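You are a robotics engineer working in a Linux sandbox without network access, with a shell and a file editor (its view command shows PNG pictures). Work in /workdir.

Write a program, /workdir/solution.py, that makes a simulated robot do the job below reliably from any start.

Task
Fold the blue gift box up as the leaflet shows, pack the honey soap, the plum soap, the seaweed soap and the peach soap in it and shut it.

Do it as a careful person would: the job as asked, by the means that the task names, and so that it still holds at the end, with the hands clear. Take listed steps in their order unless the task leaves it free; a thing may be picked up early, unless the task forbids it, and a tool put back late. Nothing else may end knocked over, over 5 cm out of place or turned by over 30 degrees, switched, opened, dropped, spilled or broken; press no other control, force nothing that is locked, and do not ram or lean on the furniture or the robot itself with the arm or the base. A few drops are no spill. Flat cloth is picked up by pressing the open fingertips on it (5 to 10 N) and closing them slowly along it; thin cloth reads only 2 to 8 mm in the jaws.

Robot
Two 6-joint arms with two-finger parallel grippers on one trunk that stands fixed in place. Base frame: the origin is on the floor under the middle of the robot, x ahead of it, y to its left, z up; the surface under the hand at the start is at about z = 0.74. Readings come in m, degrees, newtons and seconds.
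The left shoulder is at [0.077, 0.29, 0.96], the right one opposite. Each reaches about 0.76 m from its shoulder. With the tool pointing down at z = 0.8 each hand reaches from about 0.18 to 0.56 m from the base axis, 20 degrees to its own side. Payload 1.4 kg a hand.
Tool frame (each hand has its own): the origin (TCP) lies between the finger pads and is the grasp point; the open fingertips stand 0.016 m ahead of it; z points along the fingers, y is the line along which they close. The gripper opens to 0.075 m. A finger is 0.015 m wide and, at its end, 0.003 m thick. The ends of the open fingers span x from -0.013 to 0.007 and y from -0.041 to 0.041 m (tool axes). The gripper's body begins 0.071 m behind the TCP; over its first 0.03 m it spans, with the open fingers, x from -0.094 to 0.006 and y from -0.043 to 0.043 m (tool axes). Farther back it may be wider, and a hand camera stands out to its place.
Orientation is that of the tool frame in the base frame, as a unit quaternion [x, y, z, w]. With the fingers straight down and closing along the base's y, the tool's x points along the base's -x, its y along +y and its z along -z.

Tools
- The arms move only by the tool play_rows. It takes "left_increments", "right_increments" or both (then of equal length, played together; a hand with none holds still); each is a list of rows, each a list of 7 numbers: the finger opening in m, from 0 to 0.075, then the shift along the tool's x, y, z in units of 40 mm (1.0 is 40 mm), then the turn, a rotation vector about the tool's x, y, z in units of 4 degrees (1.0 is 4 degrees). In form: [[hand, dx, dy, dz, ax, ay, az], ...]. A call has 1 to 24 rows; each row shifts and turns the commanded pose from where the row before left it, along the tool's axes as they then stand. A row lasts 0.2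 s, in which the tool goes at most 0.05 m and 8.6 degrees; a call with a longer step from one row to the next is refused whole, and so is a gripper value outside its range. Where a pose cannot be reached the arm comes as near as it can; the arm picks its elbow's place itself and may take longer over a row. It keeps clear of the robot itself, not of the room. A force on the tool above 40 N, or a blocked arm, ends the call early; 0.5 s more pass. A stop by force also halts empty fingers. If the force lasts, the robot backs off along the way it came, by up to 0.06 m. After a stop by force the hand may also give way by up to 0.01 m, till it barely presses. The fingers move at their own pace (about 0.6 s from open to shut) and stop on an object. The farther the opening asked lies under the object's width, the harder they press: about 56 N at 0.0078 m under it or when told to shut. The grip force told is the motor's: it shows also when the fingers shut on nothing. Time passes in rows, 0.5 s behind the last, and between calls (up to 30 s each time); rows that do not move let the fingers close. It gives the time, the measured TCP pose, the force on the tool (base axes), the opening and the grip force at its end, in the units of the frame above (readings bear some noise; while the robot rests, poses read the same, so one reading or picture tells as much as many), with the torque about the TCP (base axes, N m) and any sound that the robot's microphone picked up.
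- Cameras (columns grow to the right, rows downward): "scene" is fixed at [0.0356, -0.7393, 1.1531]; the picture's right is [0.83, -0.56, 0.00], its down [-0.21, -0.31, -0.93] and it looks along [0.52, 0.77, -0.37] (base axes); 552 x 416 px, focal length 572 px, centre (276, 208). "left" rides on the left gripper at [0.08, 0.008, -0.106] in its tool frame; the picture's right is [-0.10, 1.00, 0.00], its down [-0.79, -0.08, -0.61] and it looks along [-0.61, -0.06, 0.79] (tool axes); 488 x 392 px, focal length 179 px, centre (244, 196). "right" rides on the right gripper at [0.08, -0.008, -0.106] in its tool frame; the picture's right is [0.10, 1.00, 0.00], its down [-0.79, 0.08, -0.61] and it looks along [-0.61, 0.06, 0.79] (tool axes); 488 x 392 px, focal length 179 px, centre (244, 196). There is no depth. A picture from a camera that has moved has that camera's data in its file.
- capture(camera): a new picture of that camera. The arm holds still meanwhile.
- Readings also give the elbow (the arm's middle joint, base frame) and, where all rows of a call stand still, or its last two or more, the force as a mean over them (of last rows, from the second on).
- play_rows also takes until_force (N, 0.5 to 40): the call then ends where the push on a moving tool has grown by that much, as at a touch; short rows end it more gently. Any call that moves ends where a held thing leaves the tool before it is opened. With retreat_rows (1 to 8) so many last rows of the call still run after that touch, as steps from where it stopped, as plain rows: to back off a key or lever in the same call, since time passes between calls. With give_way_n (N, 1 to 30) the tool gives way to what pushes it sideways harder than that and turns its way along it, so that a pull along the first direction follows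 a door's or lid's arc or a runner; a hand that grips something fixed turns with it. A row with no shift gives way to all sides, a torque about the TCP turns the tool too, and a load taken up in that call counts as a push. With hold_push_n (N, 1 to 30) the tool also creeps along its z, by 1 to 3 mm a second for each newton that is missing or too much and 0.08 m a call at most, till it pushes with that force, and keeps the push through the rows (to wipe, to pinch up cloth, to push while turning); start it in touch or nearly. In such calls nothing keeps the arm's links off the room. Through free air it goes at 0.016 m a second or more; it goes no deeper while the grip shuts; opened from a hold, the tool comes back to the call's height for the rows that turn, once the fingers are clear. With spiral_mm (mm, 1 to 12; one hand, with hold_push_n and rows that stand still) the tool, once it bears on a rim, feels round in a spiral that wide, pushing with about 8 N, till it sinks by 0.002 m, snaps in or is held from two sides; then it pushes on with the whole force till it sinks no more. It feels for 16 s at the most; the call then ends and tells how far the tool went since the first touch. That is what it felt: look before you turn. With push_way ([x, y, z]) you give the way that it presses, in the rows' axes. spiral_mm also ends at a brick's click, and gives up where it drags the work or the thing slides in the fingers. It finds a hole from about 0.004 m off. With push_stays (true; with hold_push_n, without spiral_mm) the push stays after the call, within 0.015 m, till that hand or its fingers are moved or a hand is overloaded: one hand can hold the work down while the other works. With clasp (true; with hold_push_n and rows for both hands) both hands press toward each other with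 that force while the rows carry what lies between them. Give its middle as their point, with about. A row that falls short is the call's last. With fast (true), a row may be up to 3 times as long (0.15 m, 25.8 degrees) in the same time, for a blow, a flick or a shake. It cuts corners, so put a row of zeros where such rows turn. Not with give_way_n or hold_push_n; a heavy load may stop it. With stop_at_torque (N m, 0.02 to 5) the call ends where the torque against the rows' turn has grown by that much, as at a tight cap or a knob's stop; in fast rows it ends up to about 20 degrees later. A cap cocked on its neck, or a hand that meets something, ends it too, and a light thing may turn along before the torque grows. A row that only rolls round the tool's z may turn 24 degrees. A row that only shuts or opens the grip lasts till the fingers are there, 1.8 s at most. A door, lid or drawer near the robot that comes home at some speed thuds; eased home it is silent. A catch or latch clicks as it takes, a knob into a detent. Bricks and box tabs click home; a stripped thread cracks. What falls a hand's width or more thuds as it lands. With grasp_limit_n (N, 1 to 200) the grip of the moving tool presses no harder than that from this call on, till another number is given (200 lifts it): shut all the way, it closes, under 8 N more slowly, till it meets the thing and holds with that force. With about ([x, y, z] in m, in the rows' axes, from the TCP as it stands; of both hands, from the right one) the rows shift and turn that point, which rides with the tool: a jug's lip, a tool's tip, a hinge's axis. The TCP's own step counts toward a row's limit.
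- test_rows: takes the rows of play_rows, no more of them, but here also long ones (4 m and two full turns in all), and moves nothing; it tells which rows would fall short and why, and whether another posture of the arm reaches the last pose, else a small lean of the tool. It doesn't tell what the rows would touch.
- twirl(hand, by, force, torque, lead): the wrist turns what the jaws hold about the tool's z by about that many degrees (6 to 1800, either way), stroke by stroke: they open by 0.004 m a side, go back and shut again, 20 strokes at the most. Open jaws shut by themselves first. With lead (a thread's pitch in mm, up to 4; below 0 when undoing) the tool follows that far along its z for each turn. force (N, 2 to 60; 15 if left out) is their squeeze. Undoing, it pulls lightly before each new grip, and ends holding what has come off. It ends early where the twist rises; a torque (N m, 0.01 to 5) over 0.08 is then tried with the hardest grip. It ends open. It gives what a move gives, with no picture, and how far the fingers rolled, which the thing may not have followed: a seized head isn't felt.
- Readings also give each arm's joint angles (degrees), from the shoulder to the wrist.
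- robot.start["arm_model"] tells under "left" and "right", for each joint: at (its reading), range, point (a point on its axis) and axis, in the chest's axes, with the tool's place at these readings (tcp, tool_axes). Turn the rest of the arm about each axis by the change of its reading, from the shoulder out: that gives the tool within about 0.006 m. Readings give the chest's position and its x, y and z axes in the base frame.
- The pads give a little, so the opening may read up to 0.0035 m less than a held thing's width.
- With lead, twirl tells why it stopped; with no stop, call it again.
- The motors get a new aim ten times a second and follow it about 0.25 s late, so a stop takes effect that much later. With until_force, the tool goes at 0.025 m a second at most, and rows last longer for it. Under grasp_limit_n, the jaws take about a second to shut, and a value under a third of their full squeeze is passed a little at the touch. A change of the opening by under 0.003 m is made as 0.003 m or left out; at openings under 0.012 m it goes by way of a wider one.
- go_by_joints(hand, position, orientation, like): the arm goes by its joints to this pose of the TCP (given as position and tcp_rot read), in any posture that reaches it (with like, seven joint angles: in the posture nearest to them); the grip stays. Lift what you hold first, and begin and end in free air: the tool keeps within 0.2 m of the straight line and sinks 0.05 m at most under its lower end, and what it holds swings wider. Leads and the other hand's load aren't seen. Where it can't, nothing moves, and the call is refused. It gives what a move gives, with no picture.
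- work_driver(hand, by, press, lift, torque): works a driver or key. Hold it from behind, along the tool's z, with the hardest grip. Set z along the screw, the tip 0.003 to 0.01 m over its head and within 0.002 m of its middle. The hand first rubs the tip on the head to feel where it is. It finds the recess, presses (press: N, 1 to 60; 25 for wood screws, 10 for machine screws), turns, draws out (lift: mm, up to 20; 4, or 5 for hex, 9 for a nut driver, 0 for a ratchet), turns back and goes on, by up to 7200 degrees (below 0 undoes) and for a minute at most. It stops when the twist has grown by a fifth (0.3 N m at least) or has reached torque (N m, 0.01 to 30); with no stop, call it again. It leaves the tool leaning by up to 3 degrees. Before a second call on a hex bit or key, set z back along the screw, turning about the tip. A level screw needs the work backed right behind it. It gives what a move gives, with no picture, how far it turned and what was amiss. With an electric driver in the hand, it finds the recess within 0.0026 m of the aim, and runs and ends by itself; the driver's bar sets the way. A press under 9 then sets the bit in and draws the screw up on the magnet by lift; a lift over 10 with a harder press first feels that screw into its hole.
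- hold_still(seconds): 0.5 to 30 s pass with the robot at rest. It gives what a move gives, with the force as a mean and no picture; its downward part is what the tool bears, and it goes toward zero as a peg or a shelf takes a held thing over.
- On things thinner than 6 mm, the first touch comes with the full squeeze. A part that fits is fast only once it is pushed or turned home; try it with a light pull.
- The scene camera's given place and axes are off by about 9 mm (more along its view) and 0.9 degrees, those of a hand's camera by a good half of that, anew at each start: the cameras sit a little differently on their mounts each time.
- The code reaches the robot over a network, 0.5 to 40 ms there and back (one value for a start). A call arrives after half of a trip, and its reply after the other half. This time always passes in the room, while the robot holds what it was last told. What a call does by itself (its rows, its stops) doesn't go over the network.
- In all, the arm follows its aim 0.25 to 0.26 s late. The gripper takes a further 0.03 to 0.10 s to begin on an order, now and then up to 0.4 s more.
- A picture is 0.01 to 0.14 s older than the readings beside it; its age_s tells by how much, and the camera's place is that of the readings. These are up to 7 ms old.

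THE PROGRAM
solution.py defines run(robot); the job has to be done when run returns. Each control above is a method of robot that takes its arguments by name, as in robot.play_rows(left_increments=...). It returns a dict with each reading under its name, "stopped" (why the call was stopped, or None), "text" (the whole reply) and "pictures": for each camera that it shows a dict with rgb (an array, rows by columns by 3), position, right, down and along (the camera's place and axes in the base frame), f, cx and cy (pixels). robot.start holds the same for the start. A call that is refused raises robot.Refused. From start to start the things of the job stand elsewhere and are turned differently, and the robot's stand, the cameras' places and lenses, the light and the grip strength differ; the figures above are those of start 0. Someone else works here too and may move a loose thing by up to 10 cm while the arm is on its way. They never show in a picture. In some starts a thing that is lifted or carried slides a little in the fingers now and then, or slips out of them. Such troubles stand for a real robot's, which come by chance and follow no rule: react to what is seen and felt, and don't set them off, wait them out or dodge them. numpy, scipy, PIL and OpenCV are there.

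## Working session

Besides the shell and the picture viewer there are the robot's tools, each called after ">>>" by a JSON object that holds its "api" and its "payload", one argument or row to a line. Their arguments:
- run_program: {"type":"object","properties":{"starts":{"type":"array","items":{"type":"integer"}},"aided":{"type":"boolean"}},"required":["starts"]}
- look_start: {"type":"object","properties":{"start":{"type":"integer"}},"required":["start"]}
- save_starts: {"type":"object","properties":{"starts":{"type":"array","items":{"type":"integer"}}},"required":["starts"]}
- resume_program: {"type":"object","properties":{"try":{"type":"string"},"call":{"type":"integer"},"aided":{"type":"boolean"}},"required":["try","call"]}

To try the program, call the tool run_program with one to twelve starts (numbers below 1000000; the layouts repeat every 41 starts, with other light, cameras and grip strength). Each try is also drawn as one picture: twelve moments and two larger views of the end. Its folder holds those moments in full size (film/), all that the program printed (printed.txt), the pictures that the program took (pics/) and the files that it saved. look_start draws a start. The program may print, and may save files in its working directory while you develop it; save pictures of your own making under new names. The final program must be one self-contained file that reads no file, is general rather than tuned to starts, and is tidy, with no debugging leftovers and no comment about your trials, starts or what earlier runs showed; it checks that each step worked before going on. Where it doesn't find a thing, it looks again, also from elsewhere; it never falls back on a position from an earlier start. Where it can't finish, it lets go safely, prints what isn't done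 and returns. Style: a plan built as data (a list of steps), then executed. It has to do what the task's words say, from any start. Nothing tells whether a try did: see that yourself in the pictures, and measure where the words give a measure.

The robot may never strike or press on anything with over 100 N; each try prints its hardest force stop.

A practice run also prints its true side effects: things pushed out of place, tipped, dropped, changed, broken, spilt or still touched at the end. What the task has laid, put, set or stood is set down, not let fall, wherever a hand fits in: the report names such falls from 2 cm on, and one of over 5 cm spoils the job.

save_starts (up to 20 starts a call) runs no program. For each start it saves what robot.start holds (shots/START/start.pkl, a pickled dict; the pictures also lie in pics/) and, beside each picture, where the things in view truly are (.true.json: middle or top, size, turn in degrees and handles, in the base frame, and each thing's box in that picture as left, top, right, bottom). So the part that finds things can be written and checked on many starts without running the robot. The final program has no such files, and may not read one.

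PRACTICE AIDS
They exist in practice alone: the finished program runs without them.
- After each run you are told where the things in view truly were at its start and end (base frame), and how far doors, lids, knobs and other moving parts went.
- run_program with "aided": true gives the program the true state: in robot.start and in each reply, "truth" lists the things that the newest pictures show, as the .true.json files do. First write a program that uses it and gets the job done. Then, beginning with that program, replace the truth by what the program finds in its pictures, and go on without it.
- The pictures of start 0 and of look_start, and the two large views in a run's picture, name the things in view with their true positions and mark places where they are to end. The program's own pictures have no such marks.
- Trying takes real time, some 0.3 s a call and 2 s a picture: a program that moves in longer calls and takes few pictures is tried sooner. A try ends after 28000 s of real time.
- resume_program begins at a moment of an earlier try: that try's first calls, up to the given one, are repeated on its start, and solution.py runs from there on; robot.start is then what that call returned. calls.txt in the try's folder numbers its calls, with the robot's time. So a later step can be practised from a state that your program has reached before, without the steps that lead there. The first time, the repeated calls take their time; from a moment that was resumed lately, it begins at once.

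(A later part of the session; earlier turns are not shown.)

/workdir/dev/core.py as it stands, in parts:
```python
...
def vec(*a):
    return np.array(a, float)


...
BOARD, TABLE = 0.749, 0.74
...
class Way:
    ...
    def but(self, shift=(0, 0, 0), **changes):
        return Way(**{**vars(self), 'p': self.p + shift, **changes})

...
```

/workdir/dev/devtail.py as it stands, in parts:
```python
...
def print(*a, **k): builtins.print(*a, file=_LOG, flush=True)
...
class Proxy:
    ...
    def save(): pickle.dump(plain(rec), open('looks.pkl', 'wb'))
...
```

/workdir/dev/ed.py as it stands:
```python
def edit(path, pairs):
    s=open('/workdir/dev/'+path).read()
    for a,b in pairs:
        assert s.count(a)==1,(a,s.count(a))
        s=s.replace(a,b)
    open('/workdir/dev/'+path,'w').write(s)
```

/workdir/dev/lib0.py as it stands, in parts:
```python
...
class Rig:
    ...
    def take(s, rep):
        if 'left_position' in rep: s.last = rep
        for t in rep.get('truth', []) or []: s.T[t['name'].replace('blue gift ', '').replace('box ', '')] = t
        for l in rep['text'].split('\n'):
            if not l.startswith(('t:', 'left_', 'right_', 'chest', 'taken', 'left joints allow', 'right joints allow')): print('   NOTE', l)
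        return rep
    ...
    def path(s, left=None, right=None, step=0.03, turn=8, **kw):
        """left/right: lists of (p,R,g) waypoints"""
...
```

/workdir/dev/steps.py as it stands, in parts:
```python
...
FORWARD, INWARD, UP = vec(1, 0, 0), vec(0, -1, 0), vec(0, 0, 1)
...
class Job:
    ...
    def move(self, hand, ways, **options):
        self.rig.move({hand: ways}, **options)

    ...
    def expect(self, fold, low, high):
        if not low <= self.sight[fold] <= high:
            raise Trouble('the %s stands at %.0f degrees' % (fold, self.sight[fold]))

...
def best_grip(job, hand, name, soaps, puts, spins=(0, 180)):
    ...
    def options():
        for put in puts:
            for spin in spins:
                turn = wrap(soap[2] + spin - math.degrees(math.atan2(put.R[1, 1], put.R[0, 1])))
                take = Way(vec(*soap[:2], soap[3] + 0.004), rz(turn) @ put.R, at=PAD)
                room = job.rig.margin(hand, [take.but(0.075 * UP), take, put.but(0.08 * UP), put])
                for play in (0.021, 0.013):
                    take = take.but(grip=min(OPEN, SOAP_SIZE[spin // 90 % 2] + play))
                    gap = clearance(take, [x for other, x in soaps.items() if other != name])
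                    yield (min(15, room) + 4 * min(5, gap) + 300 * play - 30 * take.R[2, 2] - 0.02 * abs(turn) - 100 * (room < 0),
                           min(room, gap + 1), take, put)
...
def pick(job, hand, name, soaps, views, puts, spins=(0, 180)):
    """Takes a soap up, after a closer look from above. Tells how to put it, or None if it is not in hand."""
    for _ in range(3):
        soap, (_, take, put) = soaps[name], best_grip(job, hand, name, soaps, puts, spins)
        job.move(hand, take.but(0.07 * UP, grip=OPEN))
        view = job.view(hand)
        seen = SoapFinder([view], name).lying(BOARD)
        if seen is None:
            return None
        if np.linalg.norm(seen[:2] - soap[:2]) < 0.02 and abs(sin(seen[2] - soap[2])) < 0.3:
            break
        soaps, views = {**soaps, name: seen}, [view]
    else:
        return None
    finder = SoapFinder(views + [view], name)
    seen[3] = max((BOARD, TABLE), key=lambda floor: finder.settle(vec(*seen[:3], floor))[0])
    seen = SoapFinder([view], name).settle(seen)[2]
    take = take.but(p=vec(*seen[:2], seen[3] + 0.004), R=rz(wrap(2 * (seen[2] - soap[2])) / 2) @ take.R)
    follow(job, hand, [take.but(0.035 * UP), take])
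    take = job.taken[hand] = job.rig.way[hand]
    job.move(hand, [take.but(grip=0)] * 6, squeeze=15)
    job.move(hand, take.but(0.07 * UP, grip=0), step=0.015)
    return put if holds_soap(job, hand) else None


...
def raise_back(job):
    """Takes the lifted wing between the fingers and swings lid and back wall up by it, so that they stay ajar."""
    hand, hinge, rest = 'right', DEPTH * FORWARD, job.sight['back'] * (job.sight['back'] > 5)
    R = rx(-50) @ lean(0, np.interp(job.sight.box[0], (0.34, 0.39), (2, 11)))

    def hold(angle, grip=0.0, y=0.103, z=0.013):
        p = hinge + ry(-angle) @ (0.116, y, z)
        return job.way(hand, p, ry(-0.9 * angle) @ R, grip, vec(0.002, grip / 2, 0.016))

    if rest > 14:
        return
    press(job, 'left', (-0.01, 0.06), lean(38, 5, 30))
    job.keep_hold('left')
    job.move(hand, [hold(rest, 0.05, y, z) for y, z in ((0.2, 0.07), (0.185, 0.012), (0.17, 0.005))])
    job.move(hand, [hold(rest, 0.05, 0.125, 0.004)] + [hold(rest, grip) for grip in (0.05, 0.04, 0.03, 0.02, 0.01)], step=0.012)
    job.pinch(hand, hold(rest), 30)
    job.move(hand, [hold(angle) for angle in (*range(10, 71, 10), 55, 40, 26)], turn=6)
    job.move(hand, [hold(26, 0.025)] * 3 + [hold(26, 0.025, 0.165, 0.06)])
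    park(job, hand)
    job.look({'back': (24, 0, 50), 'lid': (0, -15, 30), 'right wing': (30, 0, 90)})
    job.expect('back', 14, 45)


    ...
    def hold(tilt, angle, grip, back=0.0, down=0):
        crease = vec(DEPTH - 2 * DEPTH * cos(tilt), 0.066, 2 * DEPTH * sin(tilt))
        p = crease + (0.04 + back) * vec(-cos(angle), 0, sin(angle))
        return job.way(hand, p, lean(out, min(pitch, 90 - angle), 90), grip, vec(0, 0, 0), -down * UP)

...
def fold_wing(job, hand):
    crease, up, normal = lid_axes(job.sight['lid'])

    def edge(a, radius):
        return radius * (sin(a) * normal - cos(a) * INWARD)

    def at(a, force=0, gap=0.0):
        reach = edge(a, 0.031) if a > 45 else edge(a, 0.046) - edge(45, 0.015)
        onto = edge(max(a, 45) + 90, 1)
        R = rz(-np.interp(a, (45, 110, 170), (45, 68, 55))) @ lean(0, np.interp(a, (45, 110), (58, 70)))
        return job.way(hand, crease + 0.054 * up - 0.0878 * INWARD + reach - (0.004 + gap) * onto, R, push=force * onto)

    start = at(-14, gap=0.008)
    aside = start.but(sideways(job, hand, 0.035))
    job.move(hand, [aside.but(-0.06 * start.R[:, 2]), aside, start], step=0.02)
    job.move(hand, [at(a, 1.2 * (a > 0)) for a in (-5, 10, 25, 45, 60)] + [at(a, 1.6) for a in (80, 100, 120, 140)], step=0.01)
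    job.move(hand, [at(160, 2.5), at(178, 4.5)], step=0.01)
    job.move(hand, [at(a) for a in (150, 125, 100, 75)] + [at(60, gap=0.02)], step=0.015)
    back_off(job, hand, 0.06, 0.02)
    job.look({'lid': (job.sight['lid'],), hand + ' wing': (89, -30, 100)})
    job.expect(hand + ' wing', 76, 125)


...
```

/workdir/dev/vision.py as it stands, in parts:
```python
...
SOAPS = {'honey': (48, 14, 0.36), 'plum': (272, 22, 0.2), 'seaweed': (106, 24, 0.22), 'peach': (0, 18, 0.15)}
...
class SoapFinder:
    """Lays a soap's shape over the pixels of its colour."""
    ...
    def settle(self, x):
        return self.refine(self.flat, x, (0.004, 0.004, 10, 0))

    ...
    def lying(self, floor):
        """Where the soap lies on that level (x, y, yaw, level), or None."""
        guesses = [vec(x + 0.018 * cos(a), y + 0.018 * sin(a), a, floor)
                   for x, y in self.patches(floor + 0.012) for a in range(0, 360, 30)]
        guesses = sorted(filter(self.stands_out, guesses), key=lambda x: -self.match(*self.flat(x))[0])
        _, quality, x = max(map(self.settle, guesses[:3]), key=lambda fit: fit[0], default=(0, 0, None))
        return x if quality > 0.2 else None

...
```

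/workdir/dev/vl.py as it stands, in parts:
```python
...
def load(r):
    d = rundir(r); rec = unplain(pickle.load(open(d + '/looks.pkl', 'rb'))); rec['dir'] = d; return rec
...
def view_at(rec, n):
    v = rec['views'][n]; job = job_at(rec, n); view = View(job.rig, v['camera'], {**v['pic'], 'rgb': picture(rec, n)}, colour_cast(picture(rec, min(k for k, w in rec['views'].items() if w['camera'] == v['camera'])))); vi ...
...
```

```bash
cd /workdir; ls runs | tail -15; dev/L 101_start289 6 8 | cut -c1-200 | head -70; cat dev/soaptest.py dev/vl.py
```

```text
100_start27
100_start28
100_start29
101_start124
101_start168
101_start213
101_start255
101_start289
101_start333
101_start379
101_start422
101_start472
101_start518
101_start552
101_start594
== 101_start289
STEP 6 pry_wing #113
  m#114 pry_wing:1144 r [ 120 -200  100] e[1 4 2] F[ 0 -1 -1] g0.0/0.2 
  m#115 press:1051 l [180  30  17] e[-4 -2  1] F[ 1  0 -1] g0.0/45.3 
  m#116 press:1052 l [180  30   2] e[-7 -3 -3] F[  0  -3 -20] g0.0/45.2 
  m#117 stroke_edge:1103 r [ 188 -151   12] e[1 5 4] F[ 0 -1 -1] g0.0/0.0 
  m#118 stroke_edge:1104 r [ 188 -136    0] e[-5  3  0] F[ 1  8 -6] g0.0/0.1 
  m#119 stroke_edge:1107 r [ 188 -133   16] e[-4  4  5] F[ 1  8 -2] g0.0/0.0 
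  m#120 stroke_edge:1107 r [ 188 -122   33] e[-2 43 16] F[ 2  4 -6] g0.0/0.1 
  m#121 stroke_edge:1112 r [ 188 -156   38] e[ 2  4 -2] F[0 0 1] g0.0/0.0 
  m#122 stroke_edge:1103 r [ 188 -151   12] e[3 2 4] F[ 0  0 -1] g0.0/0.0 
  m#123 stroke_edge:1104 r [ 188 -136    0] e[-8 27  3] F[ 0  2 -4] g0.0/0.0 
  m#124 stroke_edge:1107 r [ 188 -107   44] e[-2 23  9] F[0 0 0] g0.0/0.1 
  m#125 stroke_edge:1112 r [ 188 -136   61] e[ 1  4 -2] F[ 0 -1  1] g0.0/0.1 
  m#126 pry:1124 r [ 188 -161   60] e[-1  5 -3] F[ 0 -1  1] g0.0/0.1 
  L#129 t193 pry:1125 (386 3 -0.0) [-6.1 -1.3 -0. ] q0.95/468 rw=50
  m#130 back_off:1058 l [160  75  84] e[-2 -3 -5] F[-1  1  2] g0.0/45.3 
STEP 7 raise_back #130
  m#131 press:1051 l [-10  60  17] e[-1 -2  2] F[ 0  0 -1] g0.0/45.1 
  m#132 press:1052 l [-10  60   2] e[-2  0  0] F[  0   0 -18] g0.0/44.8 
  m#133 raise_back:1163 r [ 172 -170    5] e[3 3 4] F[ 0  0 -1] g50.2/0.1 
  m#134 raise_back:1164 r [ 172 -103   13] e[2 4 5] F[0 0 0] g30.7/0.1 
  m#135 raise_back:1165 r [ 172 -103   13] e[1 3 2] F[ 0 -1  0] g0.0/21.9 
FAILED Trouble('the right hand missed the card') [('raise_back', 1165)]
  END #138 li=26 rw=56 [[0.392, 0.004, 0.75], -90.0, 0]
Trying to lift the back wall, the right hand missed the card.
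  m#139 bear:1062 r [ 172 -103   13] e[1 3 2] F[ 0 -1  0] g0.0/21.4 
  m#140 let_go:1651 r [ 172 -103   13] e[1 2 0] F[ 0 -1  0] g19.8/0.1 
  m#141 back_off:1058 r [ 161 -148   81] e[ 0  4 -3] F[ 0 -1  1] g20.1/0.1 
  m#142 let_go:1658 r [ 161 -148  108] e[-1  4 -6] F[ 0 -2  2] g20.1/0.1 
  m#143 park:1068 r [  49 -243  160] e[ 1  2 -3] F[-1 -1  2] g0.0/6.6 
STEP 6 +review back lid right wing #143
  m#144 review:1668 l [-10  60   2] e[-2  0  0] F[  0   0 -18] g0.0/45.0 
  L#147 t217 review:1669 (385 4 0.2) [-6.6 -0.4  0.2] q0.96/468 B=-1 L=1 rw=53
STEP 6 pry_wing #147
STEP 7 raise_back #147
  m#148 back_off:1058 l [-14 102  87] e[-5 -1 -4] F[0 1 2] g0.0/45.9 
  m#149 press:1051 l [-10  60  17] e[-3 -2  1] F[ 1  0 -1] g0.0/45.1 
  m#150 press:1052 l [-10  60   2] e[-2 -1  0] F[  0   0 -18] g0.0/45.6 
  m#151 raise_back:1163 r [ 172 -170    5] e[4 3 5] F[ 0  0 -1] g49.6/0.1 
  m#152 raise_back:1164 r [ 172 -103   13] e[3 3 4] F[ 0 -1  0] g20.1/0.0 
  m#153 raise_back:1165 r [ 172 -103   13] e[3 4 3] F[ 0 -1  0] g0.0/36.5 
FAILED Trouble('the right hand missed the card') [('raise_back', 1165)]
  END #156 li=26 rw=64 [[0.392, 0.004, 0.75], -90.0, 0]
Trying to lift the back wall, the right hand missed the card.
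  m#157 bear:1062 r [ 172 -103   13] e[3 4 3] F[ 0 -1  0] g0.0/36.4 
  m#158 let_go:1651 r [ 172 -103   13] e[1 4 1] F[ 0 -1  0] g19.8/0.0 
  m#159 back_off:1058 r [ 161 -148   81] e[ 0  5 -6] F[-1 -2  2] g20.1/0.0 
  m#160 let_go:1658 r [ 161 -148  108] e[ 3  4 -6] F[-1 -2  2] g20.1/0.0 
  m#161 park:1068 r [  49 -244  160] e[-1  2  0] F[0 0 0] g0.0/24.8 
STEP 6 +review back lid right wing #161
  m#162 review:1668 l [-10  60   2] e[-2 -1  0] F[  0   0 -18] g0.0/45.6 
  L#165 t246 review:1669 (385 4 0.4) [-6.7 -0.5  0.4] q0.95/465 B=-1 L=2 rw=53
STEP 6 pry_wing #165
STEP 7 raise_back #165
  m#166 back_off:1058 l [-15 103  87] e[-4 -3 -6] F[0 3 4] g0.0/45.3 
  m#167 press:1051 l [-10  60  17] e[-1 -2  2] F[ 0  0 -1] g0.0/44.9 
  m#168 press:1052 l [-10  60   2] e[-2 -1  0] F[  0   0 -18] g0.0/44.7 
  m#169 raise_back:1163 r [ 172 -170    5] e[3 3 4] F[0 0 0] g49.9/0.0 
  m#170 raise_back:1164 r [ 172 -103   13] e[2 3 2] F[ 0 -1  0] g14.6/0.1 
  m#171 raise_back:1165 r [ 172 -103   13] e[2 5 2] F[ 0 -1  1] g0.0/45.3 
FAILED Trouble('the right hand missed the card') [('raise_back', 1165)]
  END #174 li=26 rw=64 [[0.392, 0.004, 0.75], -90.0, 0]
Trying to lift the back wall, the right hand missed the card.
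  m#175 bear:1062 r [ 172 -103   13] e[2 5 2] F[ 0 -1  1] g0.0/45.2 
  m#176 let_go:1651 r [ 172 -103   13] e[0 3 0] F[ 0 -1  0] g19.8/0.0 
  m#177 back_off:1058 r [ 161 -148   81] e[ 0  5 -2] F[-1 -2  1] g20.1/0.0 
  m#178 let_go:1658 r [ 161 -148  108] e[-3  4 -5] F[ 0 -2  1] g20.1/0.0 
  m#179 park:1068 r [  48 -244  160] e[ 1  3 -2] F[ 0 -1  1] g0.0/24.3 
STEP 6 +review back lid right wing #179
import os; os.environ['OMP_NUM_THREADS']='1'; os.environ['OPENBLAS_NUM_THREADS']='1'
exec(open('/workdir/dev/vl.py').read()); from multiprocessing import Pool; import time
cv2.setNumThreads(0)
def one(d):
    rec=load(os.path.basename(d)+'/'); out=[]; T=0; E=[]
    ns=[int(m)+1 for m in re.findall(r'm#(\d+) look_for_soaps',open(d+'/log.txt').read())]; ns=[n for n in ns if n in rec['views']]
    for i in range(0,len(ns)-2,3):
        t=time.process_time(); found=soaps_in([view_at(rec,n) for n in ns[i:i+3]]); T=max(T,time.process_time()-t); v=rec['views'][ns[i+2]]
        for name in SOAPS:
            t=v['T'].get(name+' soap'); x=found.get(name)
            if t is None:
                if x is not None: out.append('%d:%s false %s'%(ns[i],name,x[:2]))
                continue
            c=t['centre']; own=c[1]*SIDE[v['camera']]>0
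            if x is None:
                if own and abs(c[1])>.1: out.append('%d:%s missed %s'%(ns[i],name,c[:2]))
            else:
                e=np.linalg.norm(x[:2]-c[:2]); E.append(e)
                if e>(.025 if own else .06): out.append('%d:%s off %s/%s'%(ns[i],name,x[:2],c[:2]))
    return '%s %.1fs n%d %.3f %s'%(os.path.basename(d),T,len(E),np.median(E),'  '.join(out))
with Pool() as p: print('\n'.join(p.map(one,sorted(glob.glob('/workdir/runs/%s*'%sys.argv[1])))))
"""vl.py run call [call..]: draws the model after the look that ended at that call; exec for rebuild()"""
import sys, glob, pickle, numpy as np
from PIL import Image
exec(''.join(open('/workdir/dev/%s.py' % p).read() for p in ['core', 'model', 'vision', 'steps']))
_t = open('/workdir/dev/devtail.py').read(); exec(_t[_t.index('def fold_name'):_t.index('class Proxy')]); exec(_t[_t.index('def unplain'):_t.index('def caller')])
np.set_printoptions(precision=3, suppress=True, linewidth=200)
def rundir(r): return '/workdir/runs/' + r.strip('/') if glob.glob('/workdir/runs/' + r) else sorted(glob.glob('/workdir/runs/%s*' % r))[0] if r != 'last' else sorted(glob.glob('/workdir/runs/*'))[-1]
def load(r):
    d = rundir(r); rec = unplain(pickle.load(open(d + '/looks.pkl', 'rb'))); rec['dir'] = d; return rec
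def picture(rec, n): return np.array(Image.open('%s/v%d.png' % (rec['dir'], n)).convert('RGB'))
def job_at(rec, n):
    v = rec['views'][n]
    class R: start = {**v['last'], 'arm_model': rec['model']}
    job = Job(R()); job.sight.errors = dict(v['errors'])
    for h in HANDS: job.rig.arm[h].errors = v['errors'][h][6:]
    return job
def view_at(rec, n):
    v = rec['views'][n]; job = job_at(rec, n); view = View(job.rig, v['camera'], {**v['pic'], 'rgb': picture(rec, n)}, colour_cast(picture(rec, min(k for k, w in rec['views'].items() if w['camera'] == v['camera'])))); view.place(v['errors'][v['camera']]); view.mask_arms(); return view
def replay(rec, L):
    job = job_at(rec, L['n']); views = {c: view_at(rec, L['n'] - 2 + k) for k, c in enumerate(CAMERAS)}; job.view = views.get; job.sight.box = L['before'].copy(); return job, list(views.values())
def draw(S, views, scale=1.3):
    ims = []
    for v in views:
        im = (255 * (v.rgb / 255) ** .75 * (.6 + .4 * v.layers[..., 2:])).astype(np.uint8); im = cv2.resize(im, None, fx=scale, fy=scale, interpolation=cv2.INTER_CUBIC)
        ids, _, pix, _, clear, st = v.edges(S.frames(), 2)
        for p, s in zip(pix, st.max(1) if len(st) else []): cv2.circle(im, tuple(((p + .5) * scale).round().astype(int)), 1, (0, 255, 0) if s > .5 else (255, 0, 0), -1)
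        ims.append(im)
    return ims
def sheet(ims, cols=3):
    h, w = max(i.shape[0] for i in ims), max(i.shape[1] for i in ims); W = np.zeros((h * -(-len(ims) // cols), w * cols, 3), np.uint8)
    for k, i in enumerate(ims): W[h * (k // cols):h * (k // cols) + i.shape[0], w * (k % cols):w * (k % cols) + i.shape[1]] = i
    Image.fromarray(W).save('/workdir/v/a.png')
if __name__ == '__main__' and len(sys.argv) > 2 and sys.argv[0].endswith('vl.py'):
    rec = load(sys.argv[1]); ims = []
    for n in sys.argv[2:]:
        L = next(L for L in rec['looks'] if L['n'] == int(n)); job, views = replay(rec, L)
        try: job.look(L['folds'], **L['options'])
        except Trouble as e: print(e)
        print(n, job.sight.box[:3], {short(f): (round(job.sight[f]), round(L['truth'][f]) if f in L['truth'] else None) for f in FOLDS}); ims += draw(job.sight, views, 1.0)
    sheet(ims)
```

```bash
cd /workdir; sed -n 268,350p dev/vision.py
```

```text
        shifts = np.array([(x, y, 0) for x in range(-14, 15) for y in range(-14, 15)]) * 0.01
        votes = {view: (view.silhouette - np.float32(0.7)) * view.layers[..., 2] for view in views}

        def best_shift(turn):
            score = sum(view.sample(view.project(origin + shifts[:, None] + points @ rz(turn).T), votes[view]).sum(1) for view in views)
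            return score.max() - 0.03 * abs(turn), *shifts[score.argmax(), :2], turn

        self.box[:3] += max(map(best_shift, range(-60, 61, 5)))[1:]

    def scan(self, views, ranges, unsure=()):
        """Sets folds, one by one, to the angle in their range that agrees best with the pictures."""
        def trial(angle):
            self[fold] = angle
            return self.agreement(views, unsure)

        for fold, limits in ranges.items():
            unsure = set(unsure) - {fold}
            self[fold] = max(sorted([self[fold], *range(*limits, 3)], key=lambda a: abs(a - self[fold])), key=trial)


CELL = 0.004
GROUND = np.dstack(np.meshgrid(np.arange(0.1, 0.85, CELL), np.arange(-0.65, 0.65, CELL), BOARD, indexing='ij'))
OUTLINE = np.array([(x, y, 0) for panel in PANELS.values() for x, y in panel[3]])


def draw_blank(cells, corner, origin, yaw):
    """Marks the flat blank in a map of cells that begins at that corner."""
    for panel in PANELS.values():
        outline = (np.array(panel[3]) @ rz(yaw)[:2, :2].T + origin[:2] - corner[:2]) / CELL
        cv2.fillPoly(cells, [outline[:, ::-1].round().astype(np.int32)], 1)
    return cells


def find_blank(views):
    """Where the flat blank lies, roughly, by the blue on the board's level: x, y, yaw."""
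    blue, seen = 0, 0.5
    for view in views:
        blueness, _, free = view.ground()
        blue, seen = blue + np.where(blueness > BLUE, 1, -1) * free, seen + free
    evidence = np.pad(blue / seen, 75).astype(np.float32)

    def best_place(yaw):
        shape = draw_blank(np.zeros((151, 151), np.float32), vec(0, 0), vec(75, 75) * CELL, yaw)
        score = cv2.matchTemplate(evidence, 2 * shape - cv2.dilate(shape, np.ones((11, 11))), cv2.TM_CCORR)
        return score.max(), *GROUND[np.unravel_index(score.argmax(), score.shape)][:2], yaw

    return max(map(best_place, range(-180, 180, 3)))[1:]


def board_end(view, middle):
    """How far ahead the dark board reaches, behind that point on it; 0 if the picture does not tell."""
    blueness, light, free = view.ground()
    ahead, aside = np.moveaxis(GROUND - middle, 2, 0)[:2]
    bare = (free > 0.99) & (blueness < BLUE) & (abs(aside) < 0.3)
    if not (bare & (abs(ahead) < 0.15)).any():
        return 0
    bright = bare & (ahead > 0) & (light > np.median(light[bare & (abs(ahead) < 0.15)]) + 0.3)
    rows = np.flatnonzero(bright.sum(1) > 0.3 * bare.sum(1) + 8)
    return GROUND[rows[0], 0, 0] if len(rows) else 0


# The soaps: hue, its spread and the least saturation of the wrapping at either side of the white band.
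SOAPS = {'honey': (48, 14, 0.36), 'plum': (272, 22, 0.2), 'seaweed': (106, 24, 0.22), 'peach': (0, 18, 0.15)}
SOAP_SIZE = vec(0.054, 0.036)
SOAP_PARTS = [block((a, -0.018, -0.009), (b, 0.018, 0.009)) for a, b in ((-0.027, -0.01), (-0.01, 0.01), (0.01, 0.027))]


class SoapFinder:
    """Lays a soap's shape over the pixels of its colour."""

    def __init__(self, views, name):
        hue, spread, least = SOAPS[name]
        self.views, self.evidence = views, []
        for view in views:
            h, s, v = np.moveaxis(cv2.cvtColor(view.rgb, cv2.COLOR_RGB2HSV), 2, 0)
            self.evidence.append(np.where((abs(wrap(h - hue)) < spread) & (s > least) & (v > 25), 1, -1) * view.layers[..., 2])

    def match(self, centre, axes):
        """The pixels that agree with a soap there less those that do not, and the count of both."""
        total = np.zeros(2)
        for view, evidence in zip(self.views, self.evidence):
            if (centre - view.p) @ view.R[:, 2] < 0.05:
                continue
```

```bash
cd /workdir/dev; python - <<'E'
from ed import edit
edit('steps.py',[
("""    job.move(hand, [hold(rest, 0.05, y, z) for y, z in ((0.2, 0.07), (0.185, 0.012), (0.17, 0.005))])
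    job.move(hand, [hold(rest, 0.05, 0.125, 0.004)] + [hold(rest, grip) for grip in (0.05, 0.04, 0.03, 0.02, 0.01)], step=0.012)
""","""    wide = np.interp(job.sight['right wing'], (30, 50), (0.05, 0.07))
    job.move(hand, [hold(rest, wide, y, z) for y, z in ((0.2, 0.07), (0.185, 0.012), (0.17, 0.005))])
    job.move(hand, [hold(rest, wide, 0.125, 0.004)] + [hold(rest, grip) for grip in np.arange(wide, 0.005, -0.01)], step=0.012)
"""),
("[take.but(0.075 * UP), take, put.but(0.08 * UP), put]","[take.but(0.075 * UP + 0.02 * FORWARD), take.but(0.075 * UP), take, put.but(0.08 * UP), put]"),
("job.expect(hand + ' wing', 76, 125)","job.expect(hand + ' wing', 68, 125)"),
])
E
cat > floortest.py <<'E'
import os; os.environ['OMP_NUM_THREADS']='1'; os.environ['OPENBLAS_NUM_THREADS']='1'
exec(open('/workdir/dev/vl.py').read()); from multiprocessing import Pool; import time
cv2.setNumThreads(0)
def one(d):
    rec=load(os.path.basename(d)+'/'); out=[]
    log=open(d+'/log.txt').read()
    ev=[(int(m)+1,w) for m,w in re.findall(r'm#(\d+) (look_for_soaps|pick)',log) if int(m)+1 in rec['views']]
    for i,(n,w) in enumerate(ev):
        if w!='pick' or i<3 or any(e[1]!='look_for_soaps' for e in ev[i-3:i]): continue
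        v=rec['views'][n]; views=[view_at(rec,e[0]) for e in ev[i-3:i]]; view=view_at(rec,n)
        p=np.array(v['last'][v['camera']+'_position'])
        name=min(SOAPS,key=lambda s:np.linalg.norm(np.array(v['T'].get(s+' soap',{'centre':[9,9,9]})['centre'][:2])-p[:2])); c=np.array(v['T'][name+' soap']['centre'])
        seen=SoapFinder([view],name).lying(BOARD)
        if seen is None: continue
        f=SoapFinder(views+[view],name); sc=[f.settle(vec(*seen[:3],fl))[0] for fl in (BOARD,TABLE)]
        es=[np.linalg.norm(SoapFinder([view],name).settle(vec(*seen[:3],fl))[2][:2]-c[:2]) for fl in (BOARD,TABLE)]
        out.append((c[2],sc[1]/sc[0],*es,*c[:2]))
    return out
with Pool() as p: A=np.array(sum(p.map(one,[d for r in sys.argv[1:] for d in sorted(glob.glob('/workdir/runs/%s*'%r))]),[]))
np.save('/tmp/floor.npy',A)
low=A[:,0]<0.754
print(len(A),'low',A[low]); print('ratio on board',np.percentile(A[~low,1],[0,10,50,70,80,90,95,99,100])); print('err',np.median(A[~low,2:4],0),A[~low,2:4].max(0))
E
ls /workdir/runs | cut -c1-3 | uniq -c | tail -12; time python floortest.py 101 2>&1 | tail -20
```

```text
      1 089
      1 090
      1 091
      1 092
     10 093
      2 094
      1 095
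     10 097
      4 098
      4 099
      8 100
     12 101
71 low [[ 0.749  1.173  0.007  0.007  0.416 -0.423]
 [ 0.749  1.393  0.008  0.009  0.425  0.407]
 [ 0.749  1.537  0.001  0.005  0.416 -0.424]
 [ 0.749  1.077  0.015  0.018  0.406 -0.373]
 [ 0.749  1.149  0.018  0.014  0.439 -0.376]
 [ 0.749  1.087  0.009  0.011  0.412 -0.349]
 [ 0.749  1.218  0.011  0.015  0.5   -0.328]
 [ 0.749  1.434  0.018  0.018  0.431 -0.38 ]
 [ 0.749  1.544  0.019  0.018  0.422 -0.394]
 [ 0.749  1.18   0.     0.003  0.412 -0.354]
 [ 0.749  1.129  0.006  0.008  0.505 -0.349]]
ratio on board [0.629 0.761 0.951 0.986 1.004 1.041 1.117 1.199 1.208]
err [0.009 0.01 ] [0.031 0.031]
real	0m11.909s
user	0m20.058s
sys	0m0.501s
```

```bash
cd /workdir/dev; python - <<'E'
from ed import edit
edit('steps.py',[
("""    finder = SoapFinder(views + [view], name)
    seen[3] = max((BOARD, TABLE), key=lambda floor: finder.settle(vec(*seen[:3], floor))[0])
""","""    on_board, on_table = (SoapFinder(views + [view], name).settle(vec(*seen[:3], floor))[0] for floor in (BOARD, TABLE))
    seen[3] = TABLE if on_table > 1.04 * on_board else BOARD
"""),
])
E
cd ..; python dev/mk.py; python -c "
for n in (289,213,168,657,700,744,787,830,873,916,959,1002): print(n,n%41,end='; ')"
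```

```text
289 2; 213 8; 168 4; 657 1; 700 3; 744 6; 787 8; 830 10; 873 12; 916 14; 959 16; 1002 18; 
```

>>> {"api": "run_program", "payload": {
  "starts": [289,213,615,700,744,786,831,874,916,958,1000,1042],
  "aided": true
}}

```text
start 289: the program ran to its end; ended at 836 s after 536 calls; force stops 1, the hardest at 40 N; side effects: none; picture: runs/102_start289/film.png
truly, at the start (base frame, m): blue gift box middle [0.47, 0.121, 0.75], turned -92.0 degrees; honey soap middle [0.578, 0.412, 0.758], turned -31.0 degrees; blue gift box inside top [0.474, 0.121, 0.751], turned -92.0 degrees; plum soap middle [0.604, -0.144, 0.758], turned 56.0 degrees; seaweed soap middle [0.502, 0.469, 0.758], turned -161.0 degrees; peach soap middle [0.541, -0.26, 0.758], turned 66.0 degrees; blue gift box left front ear middle [0.39, 0.242, 0.75], turned to -0.0 degrees (shut 90.0, open 0.0); blue gift box front wall middle [0.384, 0.124, 0.75], turned to 0.0 degrees (shut 90.0, open 0.0); blue gift box left outer wall middle [0.475, 0.247, 0.75], turned to 0.0 degrees (shut 90.0, open 0.0); blue gift box left wall top middle [0.476, 0.279, 0.75], turned to -0.0 degrees (shut 90.0, open 0.0); blue gift box left inner wall middle [0.477, 0.311, 0.75], turned to -0.0 degrees (shut 90.0, open 0.0); blue gift box right front ear middle [0.381, 0.006, 0.75], turned to -0.0 degrees (shut 90.0, open 0.0); blue gift box left back ear middle [0.559, 0.236, 0.75], turned to 0.0 degrees (shut 90.0, open 0.0); gift box work board middle [0.528, 0.09, 0.744], turned -90.0 degrees; blue gift box back wall middle [0.556, 0.118, 0.75], turned to -0.0 degrees (shut 90.0, open 0.0); blue gift box right outer wall middle [0.465, -0.005, 0.75], turned to 0.0 degrees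 (shut 90.0, open 0.0)
truly, at the end (base frame, m): blue gift box right wall top middle [0.395, -0.097, 0.81], turned to 89.5 degrees (shut 90.0, open 0.0); blue gift box left wall top middle [0.389, 0.091, 0.81], turned to 87.5 degrees (shut 90.0, open 0.0); blue gift box right outer wall middle [0.395, -0.099, 0.78], turned to 89.6 degrees (shut 90.0, open 0.0); blue gift box right lid wing middle [0.395, -0.091, 0.785], turned to 89.3 degrees (shut 90.0, open 0.0); blue gift box right inner wall middle [0.395, -0.094, 0.781], turned to 89.8 degrees (shut 90.0, open 0.0); blue gift box left outer wall middle [0.389, 0.093, 0.78], turned to 89.6 degrees (shut 90.0, open 0.0); blue gift box left lid wing middle [0.389, 0.085, 0.785], turned to 89.0 degrees (shut 90.0, open 0.0); blue gift box left inner wall middle [0.389, 0.088, 0.781], turned to 91.8 degrees (shut 90.0, open 0.0); gift box work board middle [0.528, 0.09, 0.744], turned -90.0 degrees; blue gift box lid middle [0.393, -0.003, 0.808], turned to 91.5 degrees (shut 90.0, open 0.0); blue gift box back wall middle [0.448, -0.001, 0.78], turned to 90.7 degrees (shut 90.0, open 0.0); blue gift box tuck flap middle [0.338, -0.005, 0.779], turned to 88.0 degrees (shut 90.0, open 0.0); blue gift box front wall middle [0.336, -0.005, 0.78], turned to 89.3 degrees (shut 90.0, open 0.0)
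truly, parts that move: blue gift box left front ear turns from 90 (shut) to 0 (open) degrees: -0 at the start, -77.7 to 172 on the way, 89.5 at the end; blue gift box front wall turns from 90 (shut) to 0 (open) degrees: 0 at the start, 0 to 165.4 on the way, 89.3 at the end; blue gift box left outer wall turns from 90 (shut) to 0 (open) degrees: 0 at the start, 0 to 90.5 on the way, 89.6 at the end; blue gift box left wall top turns from 90 (shut) to 0 (open) degrees: -0 at the start, -0.2 to 88.7 on the way, 87.5 at the end; blue gift box left inner wall turns from 90 (shut) to 0 (open) degrees: -0 at the start, -0 to 136.8 on the way, 91.8 at the end; blue gift box right front ear turns from 90 (shut) to 0 (open) degrees: -0 at the start, -77.7 to 172 on the way, 89.5 at the end; blue gift box left back ear turns from 90 (shut) to 0 (open) degrees: 0 at the start, -2.3 to 172 on the way, 89.5 at the end; blue gift box back wall turns from 90 (shut) to 0 (open) degrees: -0 at the start, -0 to 137.1 on the way, 90.7 at the end

start 213: the program ran to its end; ended at 808 s after 533 calls; force stops 0; side effects: none; picture: runs/102_start213/film.png
truly, at the start (base frame, m): blue gift box middle [0.444, 0.04, 0.75], turned -90.0 degrees; honey soap middle [0.616, 0.274, 0.758], turned 46.0 degrees; blue gift box inside top [0.448, 0.04, 0.751], turned -90.0 degrees; plum soap middle [0.419, -0.224, 0.758], turned -10.0 degrees; seaweed soap middle [0.455, 0.388, 0.758], turned 130.0 degrees; peach soap middle [0.596, -0.22, 0.758], turned 47.0 degrees; blue gift box right front ear middle [0.36, -0.078, 0.75], turned to -0.0 degrees (shut 90.0, open 0.0); blue gift box right outer wall middle [0.444, -0.086, 0.75], turned to 0.0 degrees (shut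 90.0, open 0.0); blue gift box right wall top middle [0.444, -0.118, 0.75], turned to -0.0 degrees (shut 90.0, open 0.0); blue gift box left front ear middle [0.36, 0.158, 0.75], turned to -0.0 degrees (shut 90.0, open 0.0); blue gift box right inner wall middle [0.444, -0.15, 0.75], turned to -0.0 degrees (shut 90.0, open 0.0); blue gift box front wall middle [0.358, 0.04, 0.75], turned to 0.0 degrees (shut 90.0, open 0.0); blue gift box left outer wall middle [0.444, 0.166, 0.75], turned to 0.0 degrees (shut 90.0, open 0.0); blue gift box left wall top middle [0.444, 0.198, 0.75], turned to -0.0 degrees (shut 90.0, open 0.0); blue gift box left inner wall middle [0.444, 0.23, 0.75], turned to -0.0 degrees (shut 90.0, open 0.0); blue gift box right back ear middle [0.528, -0.078, 0.75], turned to 0.0 degrees (shut 90.0, open 0.0)
truly, at the end (base frame, m): blue gift box right wall top middle [0.388, -0.09, 0.81], turned to 93.8 degrees (shut 90.0, open 0.0); blue gift box left wall top middle [0.377, 0.097, 0.81], turned to 89.6 degrees (shut 90.0, open 0.0); blue gift box right outer wall middle [0.388, -0.092, 0.78], turned to 89.6 degrees (shut 90.0, open 0.0); blue gift box right lid wing middle [0.387, -0.084, 0.785], turned to 89.0 degrees (shut 90.0, open 0.0); blue gift box right inner wall middle [0.388, -0.087, 0.78], turned to 85.5 degrees (shut 90.0, open 0.0); blue gift box left outer wall middle [0.376, 0.1, 0.78], turned to 89.6 degrees (shut 90.0, open 0.0); blue gift box left lid wing middle [0.377, 0.091, 0.785], turned to 89.0 degrees (shut 90.0, open 0.0); blue gift box left inner wall middle [0.377, 0.094, 0.781], turned to 89.7 degrees (shut 90.0, open 0.0); blue gift box lid middle [0.383, 0.004, 0.808], turned to 91.5 degrees (shut 90.0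, open 0.0); blue gift box back wall middle [0.438, 0.007, 0.78], turned to 90.7 degrees (shut 90.0, open 0.0); blue gift box tuck flap middle [0.328, 0.0, 0.779], turned to 88.0 degrees (shut 90.0, open 0.0); blue gift box front wall middle [0.326, 0.0, 0.78], turned to 89.3 degrees (shut 90.0, open 0.0); gift box work board middle [0.529, 0.039, 0.744], turned -90.0 degrees
truly, parts that move: blue gift box right front ear turns from 90 (shut) to 0 (open) degrees: -0 at the start, -77.7 to 172 on the way, 89.5 at the end; blue gift box right outer wall turns from 90 (shut) to 0 (open) degrees: 0 at the start, 0 to 90.6 on the way, 89.6 at the end; blue gift box right wall top turns from 90 (shut) to 0 (open) degrees: -0 at the start, -0.3 to 96.5 on the way, 93.8 at the end; blue gift box left front ear turns from 90 (shut) to 0 (open) degrees: -0 at the start, -77.7 to 172 on the way, 89.5 at the end; blue gift box right inner wall turns from 90 (shut) to 0 (open) degrees: -0 at the start, -0 to 130.1 on the way, 85.5 at the end; blue gift box front wall turns from 90 (shut) to 0 (open) degrees: 0 at the start, 0 to 165.2 on the way, 89.3 at the end; blue gift box left outer wall turns from 90 (shut) to 0 (open) degrees: 0 at the start, 0 to 90.5 on the way, 89.6 at the end; blue gift box left wall top turns from 90 (shut) to 0 (open) degrees: -0 at the start, -0.3 to 89.7 on the way, 89.6 at the end

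start 615: the program ran to its end; ended at 765 s after 506 calls; force stops 0; side effects: none; picture: runs/102_start615/film.png
truly, at the start (base frame, m): blue gift box middle [0.458, -0.009, 0.75], turned -52.0 degrees; honey soap middle [0.442, 0.273, 0.758], turned -4.0 degrees; blue gift box inside top [0.461, -0.006, 0.751], turned -52.0 degrees; plum soap middle [0.526, -0.392, 0.758], turned -130.0 degrees; seaweed soap middle [0.425, 0.333, 0.758], turned 158.0 degrees; peach soap middle [0.56, -0.284, 0.758], turned 52.0 degrees; blue gift box front wall middle [0.39, -0.061, 0.75], turned to 0.0 degrees (shut 90.0, open 0.0); blue gift box left inner wall middle [0.342, 0.142, 0.75], turned to -0.0 degrees (shut 90.0, open 0.0); blue gift box left wall top middle [0.361, 0.117, 0.75], turned to -0.0 degrees (shut 90.0, open 0.0); blue gift box left front ear middle [0.319, 0.033, 0.75], turned to -0.0 degrees (shut 90.0, open 0.0); blue gift box left outer wall middle [0.381, 0.091, 0.75], turned to 0.0 degrees (shut 90.0, open 0.0); blue gift box right front ear middle [0.463, -0.154, 0.75], turned to -0.0 degrees (shut 90.0, open 0.0); blue gift box left back ear middle [0.453, 0.136, 0.75], turned to 0.0 degrees (shut 90.0, open 0.0); blue gift box right outer wall middle [0.535, -0.109, 0.75], turned to 0.0 degrees (shut 90.0, open 0.0); gift box work board middle [0.528, -0.06, 0.744], turned -90.0 degrees; blue gift box right wall top middle [0.555, -0.134, 0.75], turned to -0.0 degrees (shut 90.0, open 0.0)
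truly, at the end (base frame, m): blue gift box right wall top middle [0.403, -0.1, 0.81], turned to 93.7 degrees (shut 90.0, open 0.0); blue gift box left wall top middle [0.399, 0.088, 0.81], turned to 86.6 degrees (shut 90.0, open 0.0); blue gift box right outer wall middle [0.403, -0.102, 0.78], turned to 89.6 degrees (shut 90.0, open 0.0); blue gift box right lid wing middle [0.402, -0.094, 0.785], turned to 89.0 degrees (shut 90.0, open 0.0); blue gift box right inner wall middle [0.403, -0.097, 0.78], turned to 85.6 degrees (shut 90.0, open 0.0); blue gift box left outer wall middle [0.399, 0.09, 0.78], turned to 89.6 degrees (shut 90.0, open 0.0); blue gift box left lid wing middle [0.399, 0.081, 0.785], turned to 89.7 degrees (shut 90.0, open 0.0); blue gift box left inner wall middle [0.399, 0.085, 0.781], turned to 92.7 degrees (shut 90.0, open 0.0); blue gift box lid middle [0.401, -0.006, 0.808], turned to 91.5 degrees (shut 90.0, open 0.0); gift box work board middle [0.528, -0.06, 0.744], turned -90.0 degrees; blue gift box back wall middle [0.456, -0.005, 0.78], turned to 90.7 degrees (shut 90.0, open 0.0); blue gift box tuck flap middle [0.347, -0.007, 0.779], turned to 88.0 degrees (shut 90.0, open 0.0); blue gift box front wall middle [0.344, -0.007, 0.78], turned to 89.3 degrees (shut 90.0, open 0.0)
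truly, parts that move: blue gift box front wall turns from 90 (shut) to 0 (open) degrees: 0 at the start, 0 to 165.2 on the way, 89.3 at the end; blue gift box left inner wall turns from 90 (shut) to 0 (open) degrees: -0 at the start, -0 to 132.5 on the way, 92.7 at the end; blue gift box left wall top turns from 90 (shut) to 0 (open) degrees: -0 at the start, -0.3 to 87.9 on the way, 86.6 at the end; blue gift box left front ear turns from 90 (shut) to 0 (open) degrees: -0 at the start, -77.4 to 172 on the way, 89.5 at the end; blue gift box left outer wall turns from 90 (shut) to 0 (open) degrees: 0 at the start, 0 to 90.4 on the way, 89.6 at the end; blue gift box right front ear turns from 90 (shut) to 0 (open) degrees: -0 at the start, -77.4 to 172 on the way, 89.5 at the end; blue gift box left back ear turns from 90 (shut) to 0 (open) degrees: 0 at the start, -2.5 to 172 on the way, 89.5 at the end; blue gift box right outer wall turns from 90 (shut) to 0 (open) degrees: 0 at the start, 0 to 90.5 on the way, 89.6 at the end

start 700: the program ran to its end; ended at 827 s after 552 calls; force stops 0; side effects: none; picture: runs/102_start700/film.png
truly, at the start (base frame, m): blue gift box middle [0.497, 0.105, 0.75], turned 138.0 degrees; honey soap middle [0.555, 0.445, 0.758], turned -54.0 degrees; blue gift box inside top [0.494, 0.102, 0.751], turned 138.0 degrees; plum soap middle [0.405, -0.303, 0.758], turned 145.0 degrees; seaweed soap middle [0.363, 0.346, 0.758], turned 154.0 degrees; peach soap middle [0.565, -0.228, 0.758], turned -94.0 degrees; blue gift box right back ear middle [0.353, 0.121, 0.75], turned to 0.0 degrees (shut 90.0, open 0.0); blue gift box right inner wall middle [0.355, 0.232, 0.75], turned to -0.0 degrees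 (shut 90.0, open 0.0); blue gift box right wall top middle [0.379, 0.211, 0.75], turned to -0.0 degrees (shut 90.0, open 0.0); blue gift box right lid wing middle [0.3, 0.05, 0.75], turned to 0.0 degrees (shut 90.0, open 0.0); blue gift box right outer wall middle [0.403, 0.189, 0.75], turned to 0.0 degrees (shut 90.0, open 0.0); blue gift box right front ear middle [0.465, 0.247, 0.75], turned to -0.0 degrees (shut 90.0, open 0.0); blue gift box back wall middle [0.44, 0.041, 0.75], turned to -0.0 degrees (shut 90.0, open 0.0); blue gift box lid middle [0.383, -0.022, 0.75], turned to 0.0 degrees (shut 90.0, open 0.0); gift box work board middle [0.478, 0.09, 0.744], turned -90.0 degrees; blue gift box tuck flap middle [0.329, -0.083, 0.75], turned to 0.0 degrees (shut 90.0, open 0.0)
truly, at the end (base frame, m): blue gift box right wall top middle [0.387, -0.089, 0.81], turned to 87.7 degrees (shut 90.0, open 0.0); blue gift box left wall top middle [0.393, 0.098, 0.81], turned to 87.4 degrees (shut 90.0, open 0.0); blue gift box right outer wall middle [0.387, -0.091, 0.78], turned to 89.6 degrees (shut 90.0, open 0.0); blue gift box left outer wall middle [0.393, 0.101, 0.78], turned to 89.6 degrees (shut 90.0, open 0.0); blue gift box right lid wing middle [0.387, -0.083, 0.785], turned to 89.1 degrees (shut 90.0, open 0.0); blue gift box right inner wall middle [0.387, -0.086, 0.781], turned to 91.6 degrees (shut 90.0, open 0.0); blue gift box left lid wing middle [0.392, 0.093, 0.785], turned to 89.0 degrees (shut 90.0, open 0.0); blue gift box left inner wall middle [0.392, 0.096, 0.781], turned to 91.9 degrees (shut 90.0, open 0.0); gift box work board middle [0.478, 0.09, 0.744], turned -90.0 degrees; blue gift box lid middle [0.39, 0.005, 0.808], turned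 to 91.5 degrees (shut 90.0, open 0.0); blue gift box tuck flap middle [0.336, 0.006, 0.779], turned to 88.0 degrees (shut 90.0, open 0.0); blue gift box front wall middle [0.333, 0.006, 0.78], turned to 89.3 degrees (shut 90.0, open 0.0); gift box leaflet middle [0.839, 0.186, 0.873], turned -92.0 degrees
truly, parts that move: blue gift box right back ear turns from 90 (shut) to 0 (open) degrees: 0 at the start, -1.2 to 172 on the way, 89.5 at the end; blue gift box right inner wall turns from 90 (shut) to 0 (open) degrees: -0 at the start, -0 to 128.2 on the way, 91.6 at the end; blue gift box right wall top turns from 90 (shut) to 0 (open) degrees: -0 at the start, -0.2 to 89.1 on the way, 87.7 at the end; blue gift box right lid wing turns from 90 (shut) to 0 (open) degrees: 0 at the start, -67.3 to 172 on the way, 89.1 at the end; blue gift box right outer wall turns from 90 (shut) to 0 (open) degrees: 0 at the start, 0 to 90.4 on the way, 89.6 at the end; blue gift box right front ear turns from 90 (shut) to 0 (open) degrees: -0 at the start, -77.8 to 172 on the way, 89.5 at the end; blue gift box back wall turns from 90 (shut) to 0 (open) degrees: -0 at the start, -0.1 to 118.7 on the way, 90.7 at the end; blue gift box lid turns from 90 (shut) to 0 (open) degrees: 0 at the start, -17.8 to 91.5 on the way, 91.5 at the end

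start 744: the program ran to its end; ended at 886 s after 618 calls; force stops 1, the hardest at 40 N; side effects: none; picture: runs/102_start744/film.png
truly, at the start (base frame, m): blue gift box middle [0.542, 0.102, 0.75], turned 91.0 degrees; honey soap middle [0.372, 0.481, 0.758], turned -152.0 degrees; blue gift box inside top [0.538, 0.102, 0.751], turned 91.0 degrees; plum soap middle [0.366, -0.282, 0.758], turned 74.0 degrees; seaweed soap middle [0.569, 0.394, 0.758], turned 0.0 degrees; peach soap middle [0.511, -0.234, 0.758], turned -65.0 degrees; blue gift box right lid wing middle [0.368, 0.209, 0.75], turned to 0.0 degrees (shut 90.0, open 0.0); blue gift box lid middle [0.371, 0.099, 0.75], turned to 0.0 degrees (shut 90.0, open 0.0); blue gift box tuck flap middle [0.289, 0.098, 0.75], turned to 0.0 degrees (shut 90.0, open 0.0); blue gift box right back ear middle [0.456, 0.219, 0.75], turned to 0.0 degrees (shut 90.0, open 0.0); blue gift box left lid wing middle [0.371, -0.011, 0.75], turned to 0.0 degrees (shut 90.0, open 0.0); blue gift box back wall middle [0.456, 0.101, 0.75], turned to -0.0 degrees (shut 90.0, open 0.0); gift box work board middle [0.478, 0.09, 0.744], turned -90.0 degrees; blue gift box right outer wall middle [0.54, 0.228, 0.75], turned to 0.0 degrees (shut 90.0, open 0.0); blue gift box right wall top middle [0.54, 0.26, 0.75], turned to -0.0 degrees (shut 90.0, open 0.0); blue gift box right inner wall middle [0.539, 0.292, 0.75], turned to -0.0 degrees (shut 90.0, open 0.0)
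truly, at the end (base frame, m): blue gift box left wall top middle [0.385, 0.097, 0.81], turned to 95.2 degrees (shut 90.0, open 0.0); blue gift box right wall top middle [0.37, -0.09, 0.81], turned to 89.0 degrees (shut 90.0, open 0.0); blue gift box left outer wall middle [0.385, 0.099, 0.78], turned to 89.6 degrees (shut 90.0, open 0.0); blue gift box left lid wing middle [0.384, 0.091, 0.785], turned to 89.0 degrees (shut 90.0, open 0.0); blue gift box left inner wall middle [0.385, 0.094, 0.78], turned to 84.1 degrees (shut 90.0, open 0.0); blue gift box right outer wall middle [0.37, -0.093, 0.78], turned to 89.6 degrees (shut 90.0, open 0.0); blue gift box right lid wing middle [0.37, -0.084, 0.785], turned to 89.0 degrees (shut 90.0, open 0.0); blue gift box right inner wall middle [0.37, -0.087, 0.781], turned to 90.3 degrees (shut 90.0, open 0.0); gift box work board middle [0.478, 0.09, 0.744], turned -90.0 degrees; blue gift box lid middle [0.378, 0.003, 0.808], turned to 91.5 degrees (shut 90.0, open 0.0); blue gift box tuck flap middle [0.324, 0.007, 0.779], turned to 88.0 degrees (shut 90.0, open 0.0); blue gift box front wall middle [0.321, 0.007, 0.78], turned to 89.4 degrees (shut 90.0, open 0.0)
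truly, parts that move: blue gift box right lid wing turns from 90 (shut) to 0 (open) degrees: 0 at the start, -70.6 to 172 on the way, 89 at the end; blue gift box lid turns from 90 (shut) to 0 (open) degrees: 0 at the start, -27.5 to 91.5 on the way, 91.5 at the end; blue gift box tuck flap turns from 90 (shut) to 0 (open) degrees: 0 at the start, -1 to 116.4 on the way, 88 at the end; blue gift box right back ear turns from 90 (shut) to 0 (open) degrees: 0 at the start, -2.9 to 172 on the way, 89.5 at the end; blue gift box left lid wing turns from 90 (shut) to 0 (open) degrees: 0 at the start, 0 to 172 on the way, 89 at the end; blue gift box back wall turns from 90 (shut) to 0 (open) degrees: -0 at the start, -0.1 to 138.9 on the way, 91.3 at the end; blue gift box right outer wall turns from 90 (shut) to 0 (open) degrees: 0 at the start, 0 to 90.4 on the way, 89.6 at the end; blue gift box right wall top turns from 90 (shut) to 0 (open) degrees: -0 at the start, -0.3 to 90 on the way, 89 at the end

start 786: the program ran to its end; ended at 855 s after 593 calls; force stops 0; side effects: none; picture: runs/102_start786/film.png
truly, at the start (base frame, m): blue gift box middle [0.526, 0.008, 0.75], turned 104.0 degrees; honey soap middle [0.308, 0.359, 0.758], turned -173.0 degrees; blue gift box inside top [0.522, 0.007, 0.751], turned 104.0 degrees; plum soap middle [0.324, -0.335, 0.758], turned -4.0 degrees; seaweed soap middle [0.498, 0.348, 0.758], turned -55.0 degrees; peach soap middle [0.51, -0.378, 0.758], turned -81.0 degrees; blue gift box tuck flap middle [0.281, -0.053, 0.75], turned to 0.0 degrees (shut 90.0, open 0.0); blue gift box left lid wing middle [0.386, -0.141, 0.75], turned to 0.0 degrees (shut 90.0, open 0.0); blue gift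 box right lid wing middle [0.332, 0.073, 0.75], turned to 0.0 degrees (shut 90.0, open 0.0); blue gift box lid middle [0.36, -0.033, 0.75], turned to 0.0 degrees (shut 90.0, open 0.0); blue gift box right back ear middle [0.415, 0.102, 0.75], turned to 0.0 degrees (shut 90.0, open 0.0); blue gift box back wall middle [0.442, -0.013, 0.75], turned to -0.0 degrees (shut 90.0, open 0.0); blue gift box left back ear middle [0.473, -0.127, 0.75], turned to 0.0 degrees (shut 90.0, open 0.0); blue gift box right inner wall middle [0.48, 0.193, 0.75], turned to -0.0 degrees (shut 90.0, open 0.0); blue gift box right wall top middle [0.487, 0.162, 0.75], turned to -0.0 degrees (shut 90.0, open 0.0); blue gift box right outer wall middle [0.495, 0.13, 0.75], turned to 0.0 degrees (shut 90.0, open 0.0)
truly, at the end (base frame, m): blue gift box left wall top middle [0.395, 0.091, 0.81], turned to 86.6 degrees (shut 90.0, open 0.0); blue gift box right wall top middle [0.388, -0.097, 0.81], turned to 85.9 degrees (shut 90.0, open 0.0); blue gift box left outer wall middle [0.396, 0.093, 0.78], turned to 89.6 degrees (shut 90.0, open 0.0); blue gift box right outer wall middle [0.387, -0.099, 0.78], turned to 89.6 degrees (shut 90.0, open 0.0); blue gift box left lid wing middle [0.395, 0.084, 0.785], turned to 89.8 degrees (shut 90.0, open 0.0); blue gift box left inner wall middle [0.395, 0.088, 0.781], turned to 92.7 degrees (shut 90.0, open 0.0); blue gift box right lid wing middle [0.388, -0.091, 0.785], turned to 89.0 degrees (shut 90.0, open 0.0); blue gift box right inner wall middle [0.388, -0.094, 0.781], turned to 93.4 degrees (shut 90.0, open 0.0); blue gift box lid middle [0.392, -0.003, 0.808], turned to 91.5 degrees (shut 90.0, open 0.0); blue gift box back wall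 middle [0.447, -0.006, 0.78], turned to 90.7 degrees (shut 90.0, open 0.0); blue gift box tuck flap middle [0.337, -0.001, 0.779], turned to 88.0 degrees (shut 90.0, open 0.0); blue gift box front wall middle [0.335, -0.001, 0.78], turned to 89.3 degrees (shut 90.0, open 0.0); gift box work board middle [0.478, -0.01, 0.744], turned -90.0 degrees; gift box leaflet middle [0.828, 0.097, 0.873], turned -93.0 degrees
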